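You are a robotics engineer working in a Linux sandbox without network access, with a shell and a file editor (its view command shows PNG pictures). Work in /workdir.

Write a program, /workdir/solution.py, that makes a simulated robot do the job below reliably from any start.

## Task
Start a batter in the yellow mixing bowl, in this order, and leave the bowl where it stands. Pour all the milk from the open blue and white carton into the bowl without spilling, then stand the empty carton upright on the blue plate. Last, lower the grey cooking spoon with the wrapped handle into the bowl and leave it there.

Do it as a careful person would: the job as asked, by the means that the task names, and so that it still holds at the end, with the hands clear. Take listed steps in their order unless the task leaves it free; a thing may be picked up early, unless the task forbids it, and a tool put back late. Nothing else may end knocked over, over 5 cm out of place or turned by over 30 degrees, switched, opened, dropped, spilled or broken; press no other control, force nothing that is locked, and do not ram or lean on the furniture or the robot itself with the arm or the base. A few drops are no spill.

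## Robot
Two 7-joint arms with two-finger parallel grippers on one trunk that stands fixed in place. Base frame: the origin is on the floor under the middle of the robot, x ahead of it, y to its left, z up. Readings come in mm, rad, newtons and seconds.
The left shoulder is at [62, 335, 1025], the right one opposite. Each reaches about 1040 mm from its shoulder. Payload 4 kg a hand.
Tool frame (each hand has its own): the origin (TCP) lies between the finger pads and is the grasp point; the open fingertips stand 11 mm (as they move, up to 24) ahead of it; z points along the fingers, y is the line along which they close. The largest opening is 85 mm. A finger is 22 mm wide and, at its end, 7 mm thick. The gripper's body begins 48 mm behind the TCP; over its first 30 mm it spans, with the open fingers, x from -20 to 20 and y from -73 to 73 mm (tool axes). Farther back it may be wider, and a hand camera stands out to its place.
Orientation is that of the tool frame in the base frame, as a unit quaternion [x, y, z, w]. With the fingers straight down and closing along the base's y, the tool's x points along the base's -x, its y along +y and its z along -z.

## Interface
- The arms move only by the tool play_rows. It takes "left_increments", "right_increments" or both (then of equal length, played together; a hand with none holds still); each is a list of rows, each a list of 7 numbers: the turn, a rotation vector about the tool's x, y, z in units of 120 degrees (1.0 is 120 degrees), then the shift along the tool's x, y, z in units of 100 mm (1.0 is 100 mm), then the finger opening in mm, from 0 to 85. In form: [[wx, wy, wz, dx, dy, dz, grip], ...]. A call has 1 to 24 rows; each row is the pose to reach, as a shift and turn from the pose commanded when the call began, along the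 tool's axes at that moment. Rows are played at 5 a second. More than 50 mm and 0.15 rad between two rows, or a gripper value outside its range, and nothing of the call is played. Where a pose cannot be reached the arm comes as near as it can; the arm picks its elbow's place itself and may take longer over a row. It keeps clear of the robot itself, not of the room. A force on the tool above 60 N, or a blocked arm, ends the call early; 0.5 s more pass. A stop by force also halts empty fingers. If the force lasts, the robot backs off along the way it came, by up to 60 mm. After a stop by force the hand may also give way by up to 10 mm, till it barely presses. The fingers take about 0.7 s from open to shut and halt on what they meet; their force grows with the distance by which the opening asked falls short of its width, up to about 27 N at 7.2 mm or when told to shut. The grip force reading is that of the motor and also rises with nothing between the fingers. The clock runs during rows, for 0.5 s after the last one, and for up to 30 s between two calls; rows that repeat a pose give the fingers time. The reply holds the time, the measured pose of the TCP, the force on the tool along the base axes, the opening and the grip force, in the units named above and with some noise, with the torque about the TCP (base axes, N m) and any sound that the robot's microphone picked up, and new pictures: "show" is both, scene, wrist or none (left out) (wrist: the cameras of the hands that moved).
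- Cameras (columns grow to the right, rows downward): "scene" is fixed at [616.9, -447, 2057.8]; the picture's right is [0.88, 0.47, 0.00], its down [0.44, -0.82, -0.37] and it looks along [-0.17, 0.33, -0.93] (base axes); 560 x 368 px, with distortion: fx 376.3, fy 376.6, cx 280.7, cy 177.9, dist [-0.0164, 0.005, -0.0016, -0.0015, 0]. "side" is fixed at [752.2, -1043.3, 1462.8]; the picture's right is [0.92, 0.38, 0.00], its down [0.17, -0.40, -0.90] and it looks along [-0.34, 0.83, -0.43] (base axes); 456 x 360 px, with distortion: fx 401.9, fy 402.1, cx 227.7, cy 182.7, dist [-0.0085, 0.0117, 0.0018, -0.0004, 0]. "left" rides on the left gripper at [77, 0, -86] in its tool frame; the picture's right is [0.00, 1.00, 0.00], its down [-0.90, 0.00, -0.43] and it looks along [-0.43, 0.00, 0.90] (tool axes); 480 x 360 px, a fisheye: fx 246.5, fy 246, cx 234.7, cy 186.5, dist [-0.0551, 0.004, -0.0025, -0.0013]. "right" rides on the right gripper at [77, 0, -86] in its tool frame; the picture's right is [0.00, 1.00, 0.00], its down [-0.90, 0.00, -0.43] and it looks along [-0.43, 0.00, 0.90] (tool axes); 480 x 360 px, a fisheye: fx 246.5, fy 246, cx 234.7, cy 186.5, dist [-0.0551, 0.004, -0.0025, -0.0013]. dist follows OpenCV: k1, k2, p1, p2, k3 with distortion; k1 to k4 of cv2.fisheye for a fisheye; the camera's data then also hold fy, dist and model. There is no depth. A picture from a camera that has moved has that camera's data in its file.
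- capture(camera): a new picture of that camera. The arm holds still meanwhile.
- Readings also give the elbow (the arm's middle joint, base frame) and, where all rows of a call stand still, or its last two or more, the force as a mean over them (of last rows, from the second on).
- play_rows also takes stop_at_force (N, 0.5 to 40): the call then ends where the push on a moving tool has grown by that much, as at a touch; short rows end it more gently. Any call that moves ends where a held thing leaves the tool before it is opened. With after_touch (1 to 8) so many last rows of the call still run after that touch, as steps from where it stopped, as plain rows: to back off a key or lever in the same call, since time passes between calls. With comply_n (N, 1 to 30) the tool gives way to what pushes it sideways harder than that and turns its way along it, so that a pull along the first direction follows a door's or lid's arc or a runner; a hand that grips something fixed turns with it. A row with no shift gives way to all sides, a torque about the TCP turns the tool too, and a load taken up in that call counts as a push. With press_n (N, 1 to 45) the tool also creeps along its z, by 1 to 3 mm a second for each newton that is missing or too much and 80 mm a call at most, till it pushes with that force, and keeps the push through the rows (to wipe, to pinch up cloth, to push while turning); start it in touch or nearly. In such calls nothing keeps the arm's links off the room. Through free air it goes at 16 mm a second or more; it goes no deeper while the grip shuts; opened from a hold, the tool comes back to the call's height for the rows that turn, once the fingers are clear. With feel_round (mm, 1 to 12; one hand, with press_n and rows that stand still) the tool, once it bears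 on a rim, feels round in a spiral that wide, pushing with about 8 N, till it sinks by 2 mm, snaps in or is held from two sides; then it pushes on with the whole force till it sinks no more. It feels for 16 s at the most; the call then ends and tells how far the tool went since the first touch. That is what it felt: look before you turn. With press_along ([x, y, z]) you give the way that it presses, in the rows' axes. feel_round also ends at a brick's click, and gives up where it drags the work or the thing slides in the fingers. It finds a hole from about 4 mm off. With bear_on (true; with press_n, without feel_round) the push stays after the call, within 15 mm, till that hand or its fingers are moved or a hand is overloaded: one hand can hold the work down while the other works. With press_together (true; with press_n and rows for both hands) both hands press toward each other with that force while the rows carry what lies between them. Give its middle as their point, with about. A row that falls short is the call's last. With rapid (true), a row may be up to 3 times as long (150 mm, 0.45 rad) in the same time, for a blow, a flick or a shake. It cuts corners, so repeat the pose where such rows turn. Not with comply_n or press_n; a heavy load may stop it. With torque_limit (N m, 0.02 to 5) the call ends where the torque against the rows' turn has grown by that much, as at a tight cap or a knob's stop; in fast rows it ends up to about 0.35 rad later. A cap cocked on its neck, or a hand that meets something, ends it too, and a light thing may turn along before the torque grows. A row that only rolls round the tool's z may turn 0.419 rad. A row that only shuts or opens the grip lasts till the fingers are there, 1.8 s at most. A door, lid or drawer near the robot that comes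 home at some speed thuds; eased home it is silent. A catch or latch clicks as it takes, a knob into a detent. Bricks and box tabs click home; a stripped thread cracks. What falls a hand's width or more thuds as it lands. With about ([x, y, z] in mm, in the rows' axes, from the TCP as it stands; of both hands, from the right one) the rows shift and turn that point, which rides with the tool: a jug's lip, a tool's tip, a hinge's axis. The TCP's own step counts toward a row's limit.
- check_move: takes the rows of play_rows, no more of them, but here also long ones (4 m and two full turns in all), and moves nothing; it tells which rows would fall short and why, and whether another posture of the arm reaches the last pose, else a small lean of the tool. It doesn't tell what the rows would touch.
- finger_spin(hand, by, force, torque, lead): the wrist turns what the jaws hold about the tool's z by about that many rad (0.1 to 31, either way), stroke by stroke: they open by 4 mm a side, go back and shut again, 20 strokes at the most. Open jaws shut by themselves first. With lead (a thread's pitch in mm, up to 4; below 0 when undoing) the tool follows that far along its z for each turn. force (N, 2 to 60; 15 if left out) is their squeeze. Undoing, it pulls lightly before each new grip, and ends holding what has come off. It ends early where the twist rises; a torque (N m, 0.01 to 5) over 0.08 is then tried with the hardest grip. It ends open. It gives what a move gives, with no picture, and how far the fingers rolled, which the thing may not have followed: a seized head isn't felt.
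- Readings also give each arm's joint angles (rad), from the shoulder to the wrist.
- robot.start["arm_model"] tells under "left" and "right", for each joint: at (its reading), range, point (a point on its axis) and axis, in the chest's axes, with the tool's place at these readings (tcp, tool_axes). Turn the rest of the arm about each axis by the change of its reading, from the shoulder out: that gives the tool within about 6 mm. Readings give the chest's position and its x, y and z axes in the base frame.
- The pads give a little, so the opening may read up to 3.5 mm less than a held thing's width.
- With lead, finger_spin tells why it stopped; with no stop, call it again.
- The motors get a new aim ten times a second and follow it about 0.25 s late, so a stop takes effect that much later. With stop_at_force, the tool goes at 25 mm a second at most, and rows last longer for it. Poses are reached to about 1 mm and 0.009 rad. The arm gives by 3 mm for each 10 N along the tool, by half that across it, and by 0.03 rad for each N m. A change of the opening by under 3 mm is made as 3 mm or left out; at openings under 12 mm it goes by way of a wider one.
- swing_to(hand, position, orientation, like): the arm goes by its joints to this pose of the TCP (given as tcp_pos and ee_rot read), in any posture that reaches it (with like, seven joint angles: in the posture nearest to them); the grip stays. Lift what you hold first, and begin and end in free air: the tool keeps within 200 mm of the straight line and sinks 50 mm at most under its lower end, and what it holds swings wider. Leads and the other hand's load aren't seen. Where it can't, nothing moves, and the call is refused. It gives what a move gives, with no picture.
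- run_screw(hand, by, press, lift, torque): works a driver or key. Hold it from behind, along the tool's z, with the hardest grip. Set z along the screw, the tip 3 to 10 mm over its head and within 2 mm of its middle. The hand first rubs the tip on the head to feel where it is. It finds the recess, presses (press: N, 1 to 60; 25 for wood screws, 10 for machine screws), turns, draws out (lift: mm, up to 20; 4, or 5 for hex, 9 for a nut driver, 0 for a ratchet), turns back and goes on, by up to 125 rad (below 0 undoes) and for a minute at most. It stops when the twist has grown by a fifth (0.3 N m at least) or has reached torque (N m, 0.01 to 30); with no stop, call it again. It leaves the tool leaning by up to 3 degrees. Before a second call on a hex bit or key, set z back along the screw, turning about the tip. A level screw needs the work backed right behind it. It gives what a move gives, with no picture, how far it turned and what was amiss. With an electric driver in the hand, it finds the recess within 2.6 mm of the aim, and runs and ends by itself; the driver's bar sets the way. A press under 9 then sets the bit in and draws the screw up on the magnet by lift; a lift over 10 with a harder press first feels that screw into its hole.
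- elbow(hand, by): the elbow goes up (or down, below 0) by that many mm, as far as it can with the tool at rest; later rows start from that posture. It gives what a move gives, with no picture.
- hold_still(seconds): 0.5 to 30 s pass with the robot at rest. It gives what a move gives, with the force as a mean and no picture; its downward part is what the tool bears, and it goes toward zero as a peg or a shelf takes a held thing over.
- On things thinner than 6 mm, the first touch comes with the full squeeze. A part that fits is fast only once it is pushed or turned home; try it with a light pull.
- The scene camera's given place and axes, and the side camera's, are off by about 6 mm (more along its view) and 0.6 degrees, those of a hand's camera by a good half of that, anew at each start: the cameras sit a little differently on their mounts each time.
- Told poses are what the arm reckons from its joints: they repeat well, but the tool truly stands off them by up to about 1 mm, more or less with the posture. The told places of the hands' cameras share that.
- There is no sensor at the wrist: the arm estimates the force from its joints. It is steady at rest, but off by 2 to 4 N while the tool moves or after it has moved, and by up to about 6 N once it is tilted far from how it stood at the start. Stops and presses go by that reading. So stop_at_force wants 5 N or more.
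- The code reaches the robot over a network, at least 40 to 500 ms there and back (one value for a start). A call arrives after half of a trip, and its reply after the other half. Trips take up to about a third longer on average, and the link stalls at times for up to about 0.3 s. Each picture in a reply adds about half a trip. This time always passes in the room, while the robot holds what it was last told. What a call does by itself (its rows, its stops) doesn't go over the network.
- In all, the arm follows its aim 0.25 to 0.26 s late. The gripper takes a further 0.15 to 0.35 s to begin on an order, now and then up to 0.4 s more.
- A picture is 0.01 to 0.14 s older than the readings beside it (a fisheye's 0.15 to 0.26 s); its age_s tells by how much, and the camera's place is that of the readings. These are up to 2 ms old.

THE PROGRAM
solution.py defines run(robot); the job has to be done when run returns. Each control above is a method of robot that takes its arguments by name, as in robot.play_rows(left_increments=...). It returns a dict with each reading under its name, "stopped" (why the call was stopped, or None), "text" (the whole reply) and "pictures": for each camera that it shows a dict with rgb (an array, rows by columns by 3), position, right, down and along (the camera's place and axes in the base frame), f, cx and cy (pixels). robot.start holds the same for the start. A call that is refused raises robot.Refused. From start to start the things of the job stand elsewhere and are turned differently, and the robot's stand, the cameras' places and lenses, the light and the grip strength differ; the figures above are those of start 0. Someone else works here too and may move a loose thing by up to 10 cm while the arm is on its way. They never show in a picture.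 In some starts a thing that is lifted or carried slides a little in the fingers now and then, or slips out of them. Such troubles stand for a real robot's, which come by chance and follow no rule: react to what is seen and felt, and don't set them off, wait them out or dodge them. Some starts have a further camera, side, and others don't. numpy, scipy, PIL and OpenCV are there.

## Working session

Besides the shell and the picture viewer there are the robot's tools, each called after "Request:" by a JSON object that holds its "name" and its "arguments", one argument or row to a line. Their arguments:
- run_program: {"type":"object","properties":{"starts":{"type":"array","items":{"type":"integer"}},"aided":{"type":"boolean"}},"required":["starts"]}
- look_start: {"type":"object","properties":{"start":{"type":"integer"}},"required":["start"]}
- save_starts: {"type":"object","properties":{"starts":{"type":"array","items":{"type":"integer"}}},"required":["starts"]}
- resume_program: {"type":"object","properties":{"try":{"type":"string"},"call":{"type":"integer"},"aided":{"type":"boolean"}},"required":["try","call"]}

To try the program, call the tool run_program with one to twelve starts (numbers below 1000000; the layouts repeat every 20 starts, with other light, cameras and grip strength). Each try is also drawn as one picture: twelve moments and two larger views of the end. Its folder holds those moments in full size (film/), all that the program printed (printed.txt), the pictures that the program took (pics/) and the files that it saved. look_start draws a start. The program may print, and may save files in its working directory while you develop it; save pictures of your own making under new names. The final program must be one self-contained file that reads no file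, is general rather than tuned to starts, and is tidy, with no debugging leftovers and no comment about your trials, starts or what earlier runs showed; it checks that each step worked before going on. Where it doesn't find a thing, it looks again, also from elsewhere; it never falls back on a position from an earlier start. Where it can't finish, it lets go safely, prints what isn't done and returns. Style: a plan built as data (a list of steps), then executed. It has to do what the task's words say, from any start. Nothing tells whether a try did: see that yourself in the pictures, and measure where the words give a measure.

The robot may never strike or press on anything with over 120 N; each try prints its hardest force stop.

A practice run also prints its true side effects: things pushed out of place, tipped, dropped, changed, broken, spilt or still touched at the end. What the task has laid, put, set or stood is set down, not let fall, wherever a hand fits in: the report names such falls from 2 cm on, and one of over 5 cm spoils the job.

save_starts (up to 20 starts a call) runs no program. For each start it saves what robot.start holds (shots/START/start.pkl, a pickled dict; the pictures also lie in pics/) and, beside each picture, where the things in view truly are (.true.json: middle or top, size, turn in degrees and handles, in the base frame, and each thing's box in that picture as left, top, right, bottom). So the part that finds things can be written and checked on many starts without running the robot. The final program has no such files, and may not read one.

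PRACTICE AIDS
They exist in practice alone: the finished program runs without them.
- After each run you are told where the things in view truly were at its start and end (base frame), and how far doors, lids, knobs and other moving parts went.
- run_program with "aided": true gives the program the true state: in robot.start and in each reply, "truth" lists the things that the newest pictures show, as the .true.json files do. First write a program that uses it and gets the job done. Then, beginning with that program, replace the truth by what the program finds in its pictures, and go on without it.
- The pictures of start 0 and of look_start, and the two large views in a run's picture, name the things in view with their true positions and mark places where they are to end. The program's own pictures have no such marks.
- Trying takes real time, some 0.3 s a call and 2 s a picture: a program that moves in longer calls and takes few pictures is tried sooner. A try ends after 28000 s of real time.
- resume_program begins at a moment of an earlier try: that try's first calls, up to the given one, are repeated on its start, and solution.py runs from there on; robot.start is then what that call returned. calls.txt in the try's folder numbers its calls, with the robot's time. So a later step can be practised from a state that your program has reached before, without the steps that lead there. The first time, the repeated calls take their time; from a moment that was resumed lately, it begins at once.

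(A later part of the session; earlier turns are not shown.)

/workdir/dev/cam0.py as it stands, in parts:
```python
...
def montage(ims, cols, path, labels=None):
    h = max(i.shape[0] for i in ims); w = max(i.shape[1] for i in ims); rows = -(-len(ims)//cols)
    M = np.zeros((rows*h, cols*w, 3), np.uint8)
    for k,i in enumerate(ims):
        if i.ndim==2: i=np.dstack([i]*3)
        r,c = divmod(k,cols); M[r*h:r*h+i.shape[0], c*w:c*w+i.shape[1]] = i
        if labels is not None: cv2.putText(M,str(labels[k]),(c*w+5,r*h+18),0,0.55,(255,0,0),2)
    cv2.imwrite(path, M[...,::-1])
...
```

View /workdir/pics/z.png

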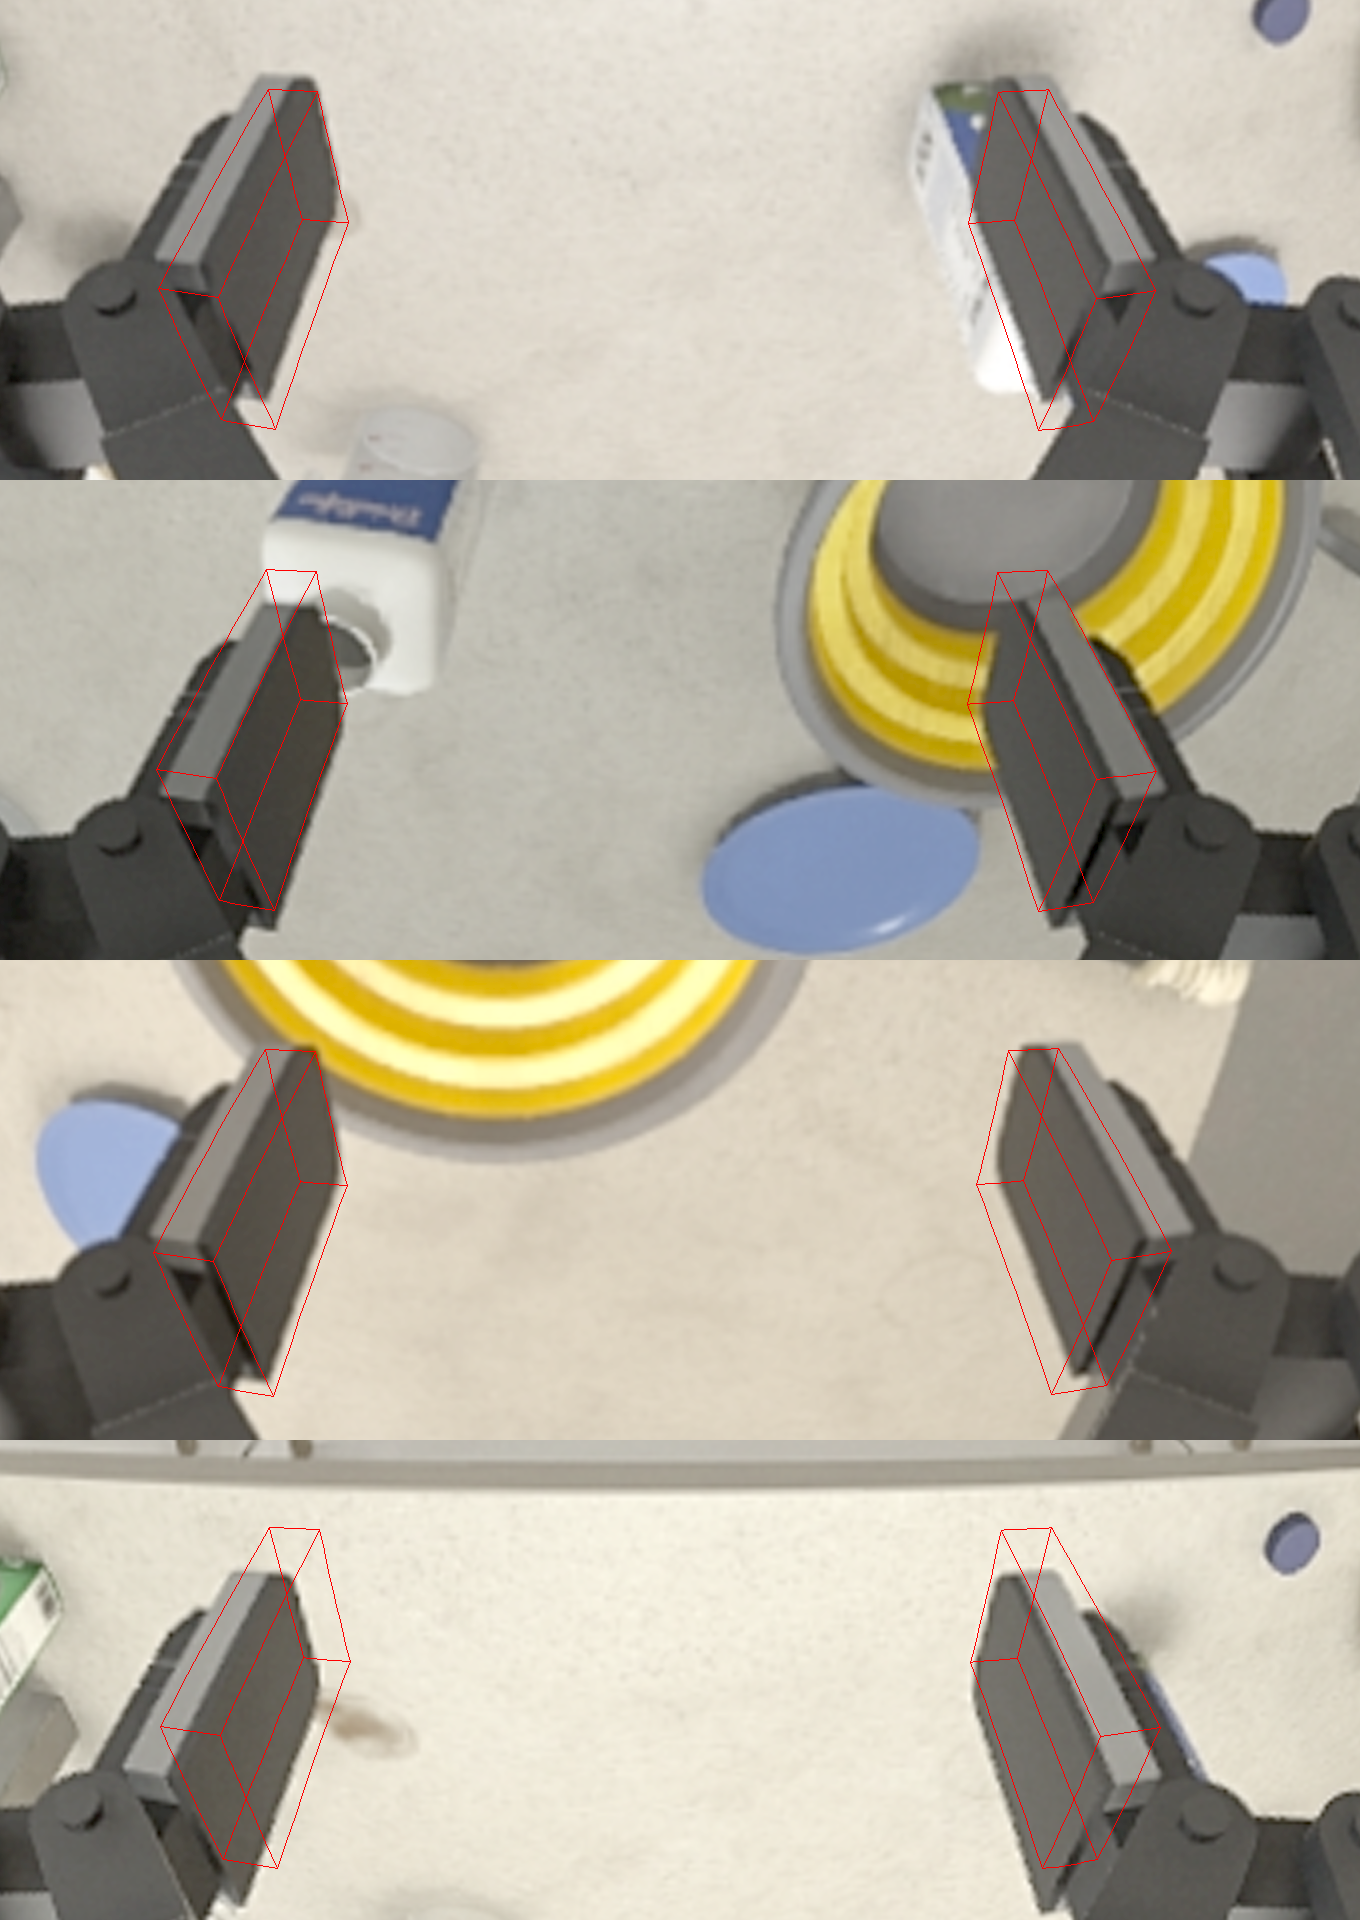

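```bash
cd /workdir && ls -la . dev runs && cat dev/lib0.py
```

```text
.:
total 40
drwxr-xr-x  7 agent agent 4096 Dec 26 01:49 .
drwxr-xr-x 22 root  root  4096 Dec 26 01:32 ..
drwxr-xr-x  2 agent agent 4096 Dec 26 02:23 dev
drwxr-xr-x  2 agent agent 4096 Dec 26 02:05 pics
drwxr-xr-x 11 agent agent 4096 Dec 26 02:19 runs
drwxr-xr-x 22 agent agent 4096 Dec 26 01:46 shots
-rw-r--r--  1 agent agent 7424 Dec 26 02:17 solution.py
drwxr-xr-x  3 agent agent 4096 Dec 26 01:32 start0
-rw-r--r--  1 agent agent  599 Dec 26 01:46 summ.py

dev:
total 76
drwxr-xr-x 2 agent agent 4096 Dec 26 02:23 .
drwxr-xr-x 7 agent agent 4096 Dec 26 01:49 ..
-rw-r--r-- 1 agent agent 3399 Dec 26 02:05 cam0.py
-rw-r--r-- 1 agent agent 2273 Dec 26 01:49 e1.py
-rw-r--r-- 1 agent agent 2358 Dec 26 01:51 e2.py
-rw-r--r-- 1 agent agent 2917 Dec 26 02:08 e3.py
-rw-r--r-- 1 agent agent 1782 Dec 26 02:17 e4.py
-rw-r--r-- 1 agent agent 1491 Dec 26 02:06 ehelp.py
-rw-r--r-- 1 agent agent  360 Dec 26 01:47 kin1.py
-rw-r--r-- 1 agent agent  709 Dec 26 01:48 kin2.py
-rw-r--r-- 1 agent agent  674 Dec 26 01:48 kin3.py
-rw-r--r-- 1 agent agent 4151 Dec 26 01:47 lib0.py
-rw-r--r-- 1 agent agent  359 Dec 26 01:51 mont.py
-rw-r--r-- 1 agent agent  145 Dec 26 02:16 pr.sh
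-rw-r--r-- 1 agent agent  506 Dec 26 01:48 t1.py
-rw-r--r-- 1 agent agent  792 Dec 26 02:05 t2.py
-rw-r--r-- 1 agent agent  877 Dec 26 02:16 t3.py
-rw-r--r-- 1 agent agent  948 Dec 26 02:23 t4.py

runs:
total 44
drwxr-xr-x 11 agent agent 4096 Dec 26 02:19 .
drwxr-xr-x  7 agent agent 4096 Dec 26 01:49 ..
drwxr-xr-x  4 agent agent 4096 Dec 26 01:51 002_start5
drwxr-xr-x  4 agent agent 4096 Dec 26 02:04 003_start5
drwxr-xr-x  4 agent agent 4096 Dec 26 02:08 004_start3
drwxr-xr-x  4 agent agent 4096 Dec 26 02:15 005_start3
drwxr-xr-x  4 agent agent 4096 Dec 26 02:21 006_start0
drwxr-xr-x  4 agent agent 4096 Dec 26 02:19 006_start1
drwxr-xr-x  4 agent agent 4096 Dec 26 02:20 006_start2
drwxr-xr-x  4 agent agent 4096 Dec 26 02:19 006_start4
drwxr-xr-x  4 agent agent 4096 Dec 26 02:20 006_start7
import json, pickle
import numpy as np, cv2
from scipy.spatial.transform import Rotation as Rot

def pose(R, p):
    T = np.eye(4); T[:3,:3] = R; T[:3,3] = p; return T
def rot(axis, deg):
    a = np.asarray(axis, float); return Rot.from_rotvec(a/np.linalg.norm(a)*np.radians(deg)).as_matrix()
X, Y, Z = np.eye(3)
def heading(deg):
    return np.array([np.cos(np.radians(deg)), np.sin(np.radians(deg)), 0.0])
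def tool_axes(az, pitch):
    """fingers toward azimuth az, pitched down; camera on top / ahead"""
    h = heading(az); p = np.radians(pitch)
    z = np.cos(p)*h - np.sin(p)*Z
    x = np.sin(p)*h + np.cos(p)*Z
    return np.column_stack([x, np.cross(z, x), z])
CAM_P = np.array([77., 0, -86]); CAM_TILT = 25.5

class Chain:
    def __init__(s, start, hand):
        m = start['arm_model'][hand]
        C = np.array(start['chest axes']).T; o = np.array(start['chest position'])
        s.at = np.array(m['at']); s.lim = np.array(m['range'])
        s.pt = np.array(m['point']) @ C.T + o
        ax = np.array(m['axis']) @ C.T; s.ax = ax/np.linalg.norm(ax,axis=1)[:,None]
        s.T0 = pose(C @ Rot.from_matrix(np.array(m['tool_axes']).T).as_matrix(), C @ np.array(m['tcp']) + o)
        s.K = np.array([[[0,-a[2],a[1]],[a[2],0,-a[0]],[-a[1],a[0],0]] for a in s.ax]); s.K2 = s.K @ s.K
    def fk(s, q):
        d = q - s.at
        Rs = np.eye(3) + np.sin(d)[:,None,None]*s.K + (1-np.cos(d))[:,None,None]*s.K2
        R = np.eye(3); p = np.zeros(3); P = np.empty((7,3)); A = np.empty((7,3))
        for i in range(7):
            P[i] = R @ s.pt[i] + p; A[i] = R @ s.ax[i]
            R = R @ Rs[i]; p = P[i] - R @ s.pt[i]
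        return pose(R, p) @ s.T0, P, A
    def ik(s, T, q, it=40, margin=0.05):
        q = np.array(q, float)
        for _ in range(it):
            F, P, A = s.fk(q)
            e = np.r_[(T[:3,3]-F[:3,3])/300, cv2.Rodrigues(T[:3,:3] @ F[:3,:3].T)[0].ravel()]
            if np.abs(e).max() < 1e-3: return q, True
            J = np.vstack([np.cross(A, F[:3,3]-P).T/300, A.T])
            dq = J.T @ np.linalg.solve(J @ J.T + 1e-3*np.eye(6), e)
            dq *= min(1, 0.4/np.abs(dq).max())
            q = np.clip(q+dq, s.lim[:,0]+margin, s.lim[:,1]-margin)
        return q, False

def between(A, B, t):
    w = Rot.from_matrix(A[:3,:3].T @ B[:3,:3]).as_rotvec()
    return pose(A[:3,:3] @ Rot.from_rotvec(w*t).as_matrix(), A[:3,3]*(1-t)+B[:3,3]*t)
def gap(A, B):
    return np.linalg.norm(A[:3,3]-B[:3,3]), Rot.from_matrix(A[:3,:3].T @ B[:3,:3]).magnitude()
def line(A, B, mm=40, rad=0.12):
    d, a = gap(A, B); n = max(1, int(np.ceil(max(d/mm, a/rad))))
    return [between(A, B, (i+1)/n) for i in range(n)]

class Arm:
    def __init__(s, robot, hand):
        s.robot, s.hand, s.last, s.grip = robot, hand, robot.start, 85
    def read(s, k): return s.last[f'{s.hand}_{k}']
    @property
    def T(s): return pose(Rot.from_quat(s.read('ee_rot')).as_matrix(), s.read('tcp_pos'))
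    def rows(s, poses):
        inv = np.linalg.inv(s.T); out = []
        for P in poses:
            D = inv @ P
            out.append([*map(float, Rot.from_matrix(D[:3,:3]).as_rotvec()/np.radians(120)), *map(float, D[:3,3]/100), float(s.grip)])
        return out
    def play(s, poses, **kw):
        for i in range(0, len(poses), 24):
            s.last = s.robot.play_rows(**{f'{s.hand}_increments': s.rows(poses[i:i+24])}, **kw)
            if s.last['stopped']:
                print('STOP', s.last['text']); return False
        return True
    def go(s, T, mm=40, rad=0.12, **kw):
        ok = s.play(line(s.T, T, mm, rad), **kw)
        return ok
    def swing(s, T, like=None):
        kw = {} if like is None else {'like': [float(v) for v in like]}
        s.last = s.robot.swing_to(hand=s.hand, position=[float(v) for v in T[:3,3]], orientation=[float(v) for v in Rot.from_matrix(T[:3,:3]).as_quat()], **kw)
    def setgrip(s, g):
        s.grip = g; return s.play([s.T])
    def status(s, tag=''):
        print(tag, 't', s.last['time'], 'p', s.read('tcp_pos'), 'q', s.read('joint angles'), 'F', s.read('ft_force'), 'M', s.read('ft_torque'), 'w', s.read('grip_width'), s.read('grasp_force'), 'el', s.read('elbow'))
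```

```bash
cd /workdir && cat dev/ehelp.py dev/cam0.py dev/mont.py dev/pr.sh && cat dev/e2.py dev/e4.py
```

```text
def things(r):
    return {t['name'].split()[-1]: t for t in r['truth']}
def cam_pose(at, look_az, elev, dist):
    R = tool_axes(look_az, elev-CAM_TILT)
    d = np.cos(np.radians(elev))*heading(look_az)-np.sin(np.radians(elev))*Z
    return pose(R, np.array(at)-d*dist-R@CAM_P)
def like(ch,T):
    W=T[:3,3]-309.5*T[:3,2]; sh=ch.pt[1]; a=np.arctan2(W[1]-sh[1],W[0]-60)*np.sign(ch.ax[0][2])
    for q5,q6,q7 in ([(0,1,0)] if T[2,2]<-0.85 else [])+[(1.5,-1.5,-0.5),(0,-1,0),(2.2,-1.7,-0.8),(-1,-1.5,1),(0,1,0)]:
        q,ok=ch.ik(T,[a,0.6,0,1.8,q5,q6,q7],it=60,margin=0.1)
        if ok: return q
def apply(T,P): return np.asarray(P)@T[:3,:3].T+T[:3,3]
def pour_pose(b, az, G, tilt):
    R = rot(Z,az) @ rot(X,-tilt)
    lip = np.array([0,17,197.])
    r = np.interp(tilt,[40,90,130,180],[65,55,30,-10])
    C = pose(R, np.r_[b[:2],963.] - heading(az+90)*r - R@lip)
    pts = [(x,y,z) for x in (-37,37) for y in (-37,37) for z in np.linspace(0,175,15)]+[(0,17,197),(0,-17,197)]
    tp = [(x,y,z) for x in (-20,20) for y in (-75,75) for z in (-80,-60,-40)]+[(x,y,z) for x in (-12,12) for y in (-60,60) for z in (-20,10)]
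    tp += [(50*np.cos(a),50*np.sin(a),z) for a in np.arange(8)*np.pi/4 for z in np.arange(-320,-70,25)]
    tp += [(105,y,z) for y in (-25,25) for z in (-70,-110)]
    P = np.vstack([apply(C,pts), apply(C@G,tp)])
    rr = np.linalg.norm(P[:,:2]-b[:2],axis=1)
    floor = np.interp(rr,[80,105,165,230],[975,985,985,880])
    C[2,3] += (floor-P[:,2]).max()
    return C@G
import numpy as np, cv2, json, glob, pickle
class View:
    def __init__(s, d):
        s.rgb = d['rgb']; s.o = np.array(d['position'], float)
        R = np.array([d['right'], d['down'], d['along']], float)
        u,_,vt = np.linalg.svd(R); s.R = u @ vt
        s.f = np.array([d['f'], d.get('fy', d['f'])]); s.c = np.array([d['cx'], d['cy']])
        s.k = np.array(d.get('dist', [0]*5), float); s.fish = d.get('model') == 'fisheye'
        s.K = np.array([[s.f[0],0,s.c[0]],[0,s.f[1],s.c[1]],[0,0,1]])
    def px(s, P):
        Q = (np.asarray(P, float) - s.o) @ s.R.T; k = s.k
        if s.fish:
            r = np.maximum(np.hypot(Q[...,0], Q[...,1]), 1e-9); t = np.minimum(np.arctan2(r, Q[...,2]),1.6); t2 = t*t
            g = t*(1+t2*(k[0]+t2*(k[1]+t2*(k[2]+t2*k[3]))))/r
            return Q[...,:2]*g[...,None]*s.f + s.c
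        z = np.maximum(Q[...,2],1); x = Q[...,0]/z; y = Q[...,1]/z; r2 = np.minimum(x*x+y*y,2)
        g = 1+r2*(k[0]+r2*(k[1]+r2*k[4]))
        return np.stack([x*g+2*k[2]*x*y+k[3]*(r2+2*x*x), y*g+k[2]*(r2+2*y*y)+2*k[3]*x*y],-1)*s.f + s.c
    def ray(s, uv):
        uv = np.asarray(uv, float); sh = uv.shape[:-1]; p = uv.reshape(-1,1,2)
        n = (cv2.fisheye.undistortPoints(p, s.K, s.k) if s.fish else cv2.undistortPoints(p, s.K, s.k)).reshape(-1,2)
        d = np.c_[n, np.ones(len(n))] @ s.R
        return (d/np.linalg.norm(d,axis=1)[:,None]).reshape(*sh,3)
    def on(s, uv, z):
        d = s.ray(uv); return s.o + d*((z-s.o[2])/d[...,2])[...,None]
def load(path):
    d = json.load(open(path.replace('.png','.json'))); d['rgb'] = cv2.imread(path)[...,::-1].copy(); return View(d)
def truth(s):
    T={}
    for f in glob.glob(f'/workdir/shots/{s}/pics/*.true.json'):
        for t in json.load(open(f))['things']: T[t['name'].split()[-1]]=t
    return T
def plan_view(v, z, x0, x1, y0, y1, res):
    xs = np.arange(x0,x1,res); ys = np.arange(y0,y1,res)
    G = np.stack([*np.meshgrid(xs,ys,indexing='ij'), np.full((len(xs),len(ys)),z)],-1)
    m = v.px(G).astype(np.float32)
    return cv2.remap(v.rgb, m[...,0], m[...,1], cv2.INTER_CUBIC)
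def montage(ims, cols, path, labels=None):
    h = max(i.shape[0] for i in ims); w = max(i.shape[1] for i in ims); rows = -(-len(ims)//cols)
    M = np.zeros((rows*h, cols*w, 3), np.uint8)
    for k,i in enumerate(ims):
        if i.ndim==2: i=np.dstack([i]*3)
        r,c = divmod(k,cols); M[r*h:r*h+i.shape[0], c*w:c*w+i.shape[1]] = i
        if labels is not None: cv2.putText(M,str(labels[k]),(c*w+5,r*h+18),0,0.55,(255,0,0),2)
    cv2.imwrite(path, M[...,::-1])
def rectify(v,o,a,b,ra,rb,scale,step=20):
    """picture of the plane o + s*a + t*b; s to the right, t upward"""
    ss=np.arange(ra[0],ra[1],1/scale); ts=np.arange(rb[1],rb[0],-1/scale)
    S,T=np.meshgrid(ss,ts); G=np.array(o)+S[...,None]*np.array(a)+T[...,None]*np.array(b)
    m=v.px(G).astype(np.float32); im=cv2.remap(v.rgb,m[...,0],m[...,1],cv2.INTER_CUBIC)
    ov=im.copy()
    for s in range(-1000,1000,step):
        x=int((s-ra[0])*scale); y=int((rb[1]-s)*scale)
        cv2.line(ov,(x,0),(x,im.shape[0]),(0,255,255),1); cv2.line(ov,(0,y),(im.shape[1],y),(0,255,255),1)
    im=cv2.addWeighted(im,0.75,ov,0.25,0)
    for s in range(-1000,1000,step):
        x=int((s-ra[0])*scale); y=int((rb[1]-s)*scale)
        cv2.putText(im,str(s),(x-10,im.shape[0]-4),0,0.4,(255,0,0),1); cv2.putText(im,str(s),(0,y+4),0,0.4,(255,0,0),1)
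    return im
import sys
from cam0 import *
run,pat=sys.argv[1],sys.argv[2]; cols=int(sys.argv[3]) if len(sys.argv)>3 else 4
fs=sorted(glob.glob(f'/workdir/runs/{run}*/pics/{pat}.png'))
if len(sys.argv)>4: fs=eval('fs['+sys.argv[4]+']')
montage([cv2.imread(f)[...,::-1] for f in fs],cols,'/workdir/pics/z.png',[f.split('/')[-3][-8:]+' '+f.split('/')[-1][:-4] for f in fs])
grep -v '^left_\|^right_\|^chest' ../runs/$1*/printed.txt | sed "s/np.float64//g; s/el \[.*//; s/.name.: .[a-z ]*., //; s/'size': \[[^]]*\], //"
def run(robot):
    th = things(robot.start)
    R = Arm(robot,'right'); L = Arm(robot,'left')
    cr, cl = Chain(robot.start,'right'), Chain(robot.start,'left')
    c = np.array(th['carton']['centre']); yaw = th['carton']['yaw']; b = np.array(th['bowl']['centre'])
    az = min([yaw+90*k for k in range(-4,5)], key=lambda a: abs(a-55))
    T = cam_pose(b+[0,0,70],-105,25,380); L.swing(T,like(cl,T)); L.status('L')
    C = pose(rot(Z,az),[c[0],c[1],850]); G = pose(tool_axes(0,5),[-2,0,95])
    pre = C@pose(np.eye(3),[-80,0,0])@G
    hi = pose(np.eye(3),[0,0,200])@pre
    R.swing(hi,like(cr,hi)); R.go(pre); R.status('pre')
    R.go(C@G,mm=10); R.status('at')
    R.last = robot.hold_still(seconds=1); R.status('at')
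    R.setgrip(0); R.status('grip'); robot.capture(camera='right')
    R.go(pose(np.eye(3),[0,0,30])@C@G,mm=8); R.status('lift')
    R.last = robot.hold_still(seconds=1); R.status('lift'); print(R.last['text']); robot.capture(camera='right')
    R.go(pose(np.eye(3),[0,0,150])@C@G,mm=20); R.status('lift')
    paz = 65
    R.go(pour_pose(b,paz,G,0),mm=20,rad=0.06); R.status('over')
    t0 = 0
    for t in [30,45,55,65,75,80,85,90,95,100,110,120,135,150,165]:
        R.play([pour_pose(b,paz,G,a) for a in np.arange(t0+1.25,t+0.01,1.25)]); t0=t
        R.status(f'tilt {t}'); print('    ',gap(R.T,pour_pose(b,paz,G,t)), [l for l in R.last['text'].split('\n') if 'sound' in l])
        r = robot.capture(camera='left'); print('   ',things(r).get('carton'))
        if t in (90,150): robot.capture(camera='right'); robot.capture(camera='side'); robot.capture(camera='scene')
        R.last = robot.hold_still(seconds=2); R.status('   held')
    R.play([pour_pose(b,paz,G,a) for a in np.arange(t0-5,-0.01,-5)]); R.status('back')
    robot.capture(camera='left')
    p = np.array(th['plate']['centre'])
    P = pose(rot(Z,30),[p[0],p[1],859])
    R.go(pose(np.eye(3),[0,0,130])@P@G,mm=25,rad=0.08); R.status('overplate')
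    R.go(pose(np.eye(3),[0,0,20])@P@G,mm=20); R.status('overplate')
    R.go(pose(np.eye(3),[0,0,-15])@P@G,mm=2,stop_at_force=6); R.status('down'); print(R.last['text'])
    robot.capture(camera='right')
    R.setgrip(85); R.status('open')
    R.go(R.T@pose(np.eye(3),[0,0,-90]),mm=15); robot.capture(camera='right')
    R.go(pose(np.eye(3),[0,0,200])@R.T)
    robot.capture(camera='scene'); robot.capture(camera='side')
def up(d): return pose(np.eye(3),[0,0,d])
def run(robot):
    th = things(robot.start)
    L = Arm(robot,'left'); cl = Chain(robot.start,'left')
    b = np.array(th['bowl']['centre'])
    rt = {528:66,664:70,590:74,592:78,574:82}[int(th['carton']['centre'][0])]
    s = np.array(th['spoon']['centre']); sy = th['spoon']['yaw']
    S = pose(rot(Z,sy),[s[0],s[1],850]); G = pose(tool_axes(0,80),[-115,0,24])
    L.swing(up(150)@S@G,like(cl,up(150)@S@G)); L.status('L'); r=robot.capture(camera='left')
    s = np.array(things(r)['spoon']['centre']); sy = things(r)['spoon']['yaw']; S = pose(rot(Z,sy),[s[0],s[1],850])
    L.grip=65; L.go(up(50)@S@G); L.go(S@G,mm=5); L.status('at'); 
    L.setgrip(0); L.status('grip')
    S1 = up(15)@S@pose(np.eye(3),[-45,0,0])
    L.go(up(8)@S@G,mm=4); L.go(S1@G,mm=10); L.go(up(150)@S1@G,mm=20); L.status('lift')
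    tip=np.array([161,0,1.])
    def sp(az,pitch,r,z):
        Rm=rot(Z,az)@rot(Y,pitch)
        return pose(Rm,np.r_[b[:2],z]+heading(az)*r-Rm@tip)@G
    az=-90
    L.go(sp(az,10,40,1020),mm=25)
    L.go(sp(az,30,50,900),mm=15)
    L.go(sp(az,27,60,861),mm=6)
    L.go(sp(az,25,rt,860),mm=3); L.status(f'in {rt}')
    for p in [24,23,22]:
        L.go(sp(az,p,rt,858),mm=2); L.status(f'p {p}')
        r=robot.capture(camera='left'); print(things(r).get('spoon'), things(r)['bowl']['centre'],apply(L.T@np.linalg.inv(G),[0,0,18]))
    L.setgrip(42); L.status('open'); r=robot.capture(camera='left'); print(things(r).get('spoon'))
    L.setgrip(65); L.status('open'); r=robot.capture(camera='left'); print(things(r).get('spoon'))
    L.go(L.T@pose(np.eye(3),[0,0,-120]),mm=10); r=robot.capture(camera='left'); print(things(r).get('spoon'))
    robot.hold_still(seconds=10); r=robot.capture(camera='side'); print(things(r).get('spoon'))
```

View /workdir/start0/pics/000_scene.png

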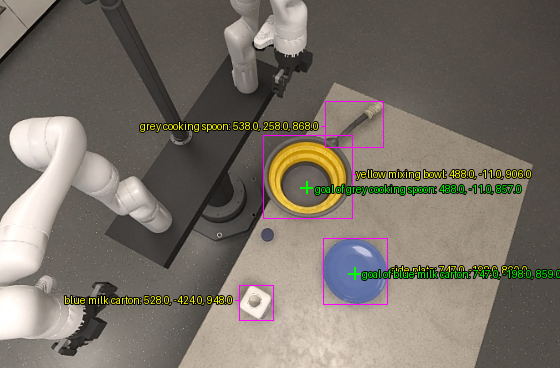

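```bash
cd /workdir/dev && python mont.py 002 '*_right' 4 && cp ../pics/z.png ../pics/z1.png && python mont.py 002 '*_left' 4 && cp ../pics/z.png ../pics/z2.png && python -c "
from cam0 import *
ims=[cv2.imread(f'/workdir/shots/{s}/pics/000_scene.png')[...,::-1] for s in range(12)]
montage(ims,3,'/workdir/pics/z3.png',list(range(12)))
"; cat t4.py; cat ../runs/002_start5/pics/003_right.json
```

```text
from cam0 import *
from lib0 import *
ims=[]
for s,h in [(0,'right'),(6,'right'),(9,'left'),(12,'right')]:
    d=pickle.load(open(f'../shots/{s}/start.pkl','rb')); v=View(d['pictures'][h])
    T=pose(Rot.from_quat(d[h+'_ee_rot']).as_matrix(),d[h+'_tcp_pos'])
    print(s,h,(np.linalg.inv(T)@np.r_[v.o,1]).round(1),(v.R@T[:3,:3]).round(4).tolist(),v.f,v.c,v.k,d[h+'_grip_width'])
    S=4; im=cv2.resize(v.rgb,None,fx=S,fy=S,interpolation=cv2.INTER_CUBIC)
    im=(255*(im/255.)**0.6).astype(np.uint8)
    for sg in (-1,1):
        C=[(x,sg*y,z) for x in (-11,11) for y in (42.5,49.5) for z in (-26,11)]
        for i in range(8):
            for j in range(i):
                if bin(i^j).count('1')==1:
                    P=np.linspace(C[i],C[j],10)@T[:3,:3].T+T[:3,3]
                    cv2.polylines(im,[((v.px(P)+0.5)*S-0.5).round().astype(np.int32)],False,(255,0,0),1)
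    ims.append(im[200*S:320*S,70*S:410*S])
montage(ims,1,'../pics/z.png')
{"position": [577.5, -424.8, 1287.3], "right": [0.7086, -0.7056, 0.003], "down": [-0.7056, -0.7086, -0.0002], "along": [0.0023, -0.002, -1.0], "f": 246.5, "cx": 234.7, "cy": 186.5, "fy": 246.0, "dist": [-0.0551, 0.004, -0.0025, -0.0013], "model": "fisheye", "age_s": 0.198}
```

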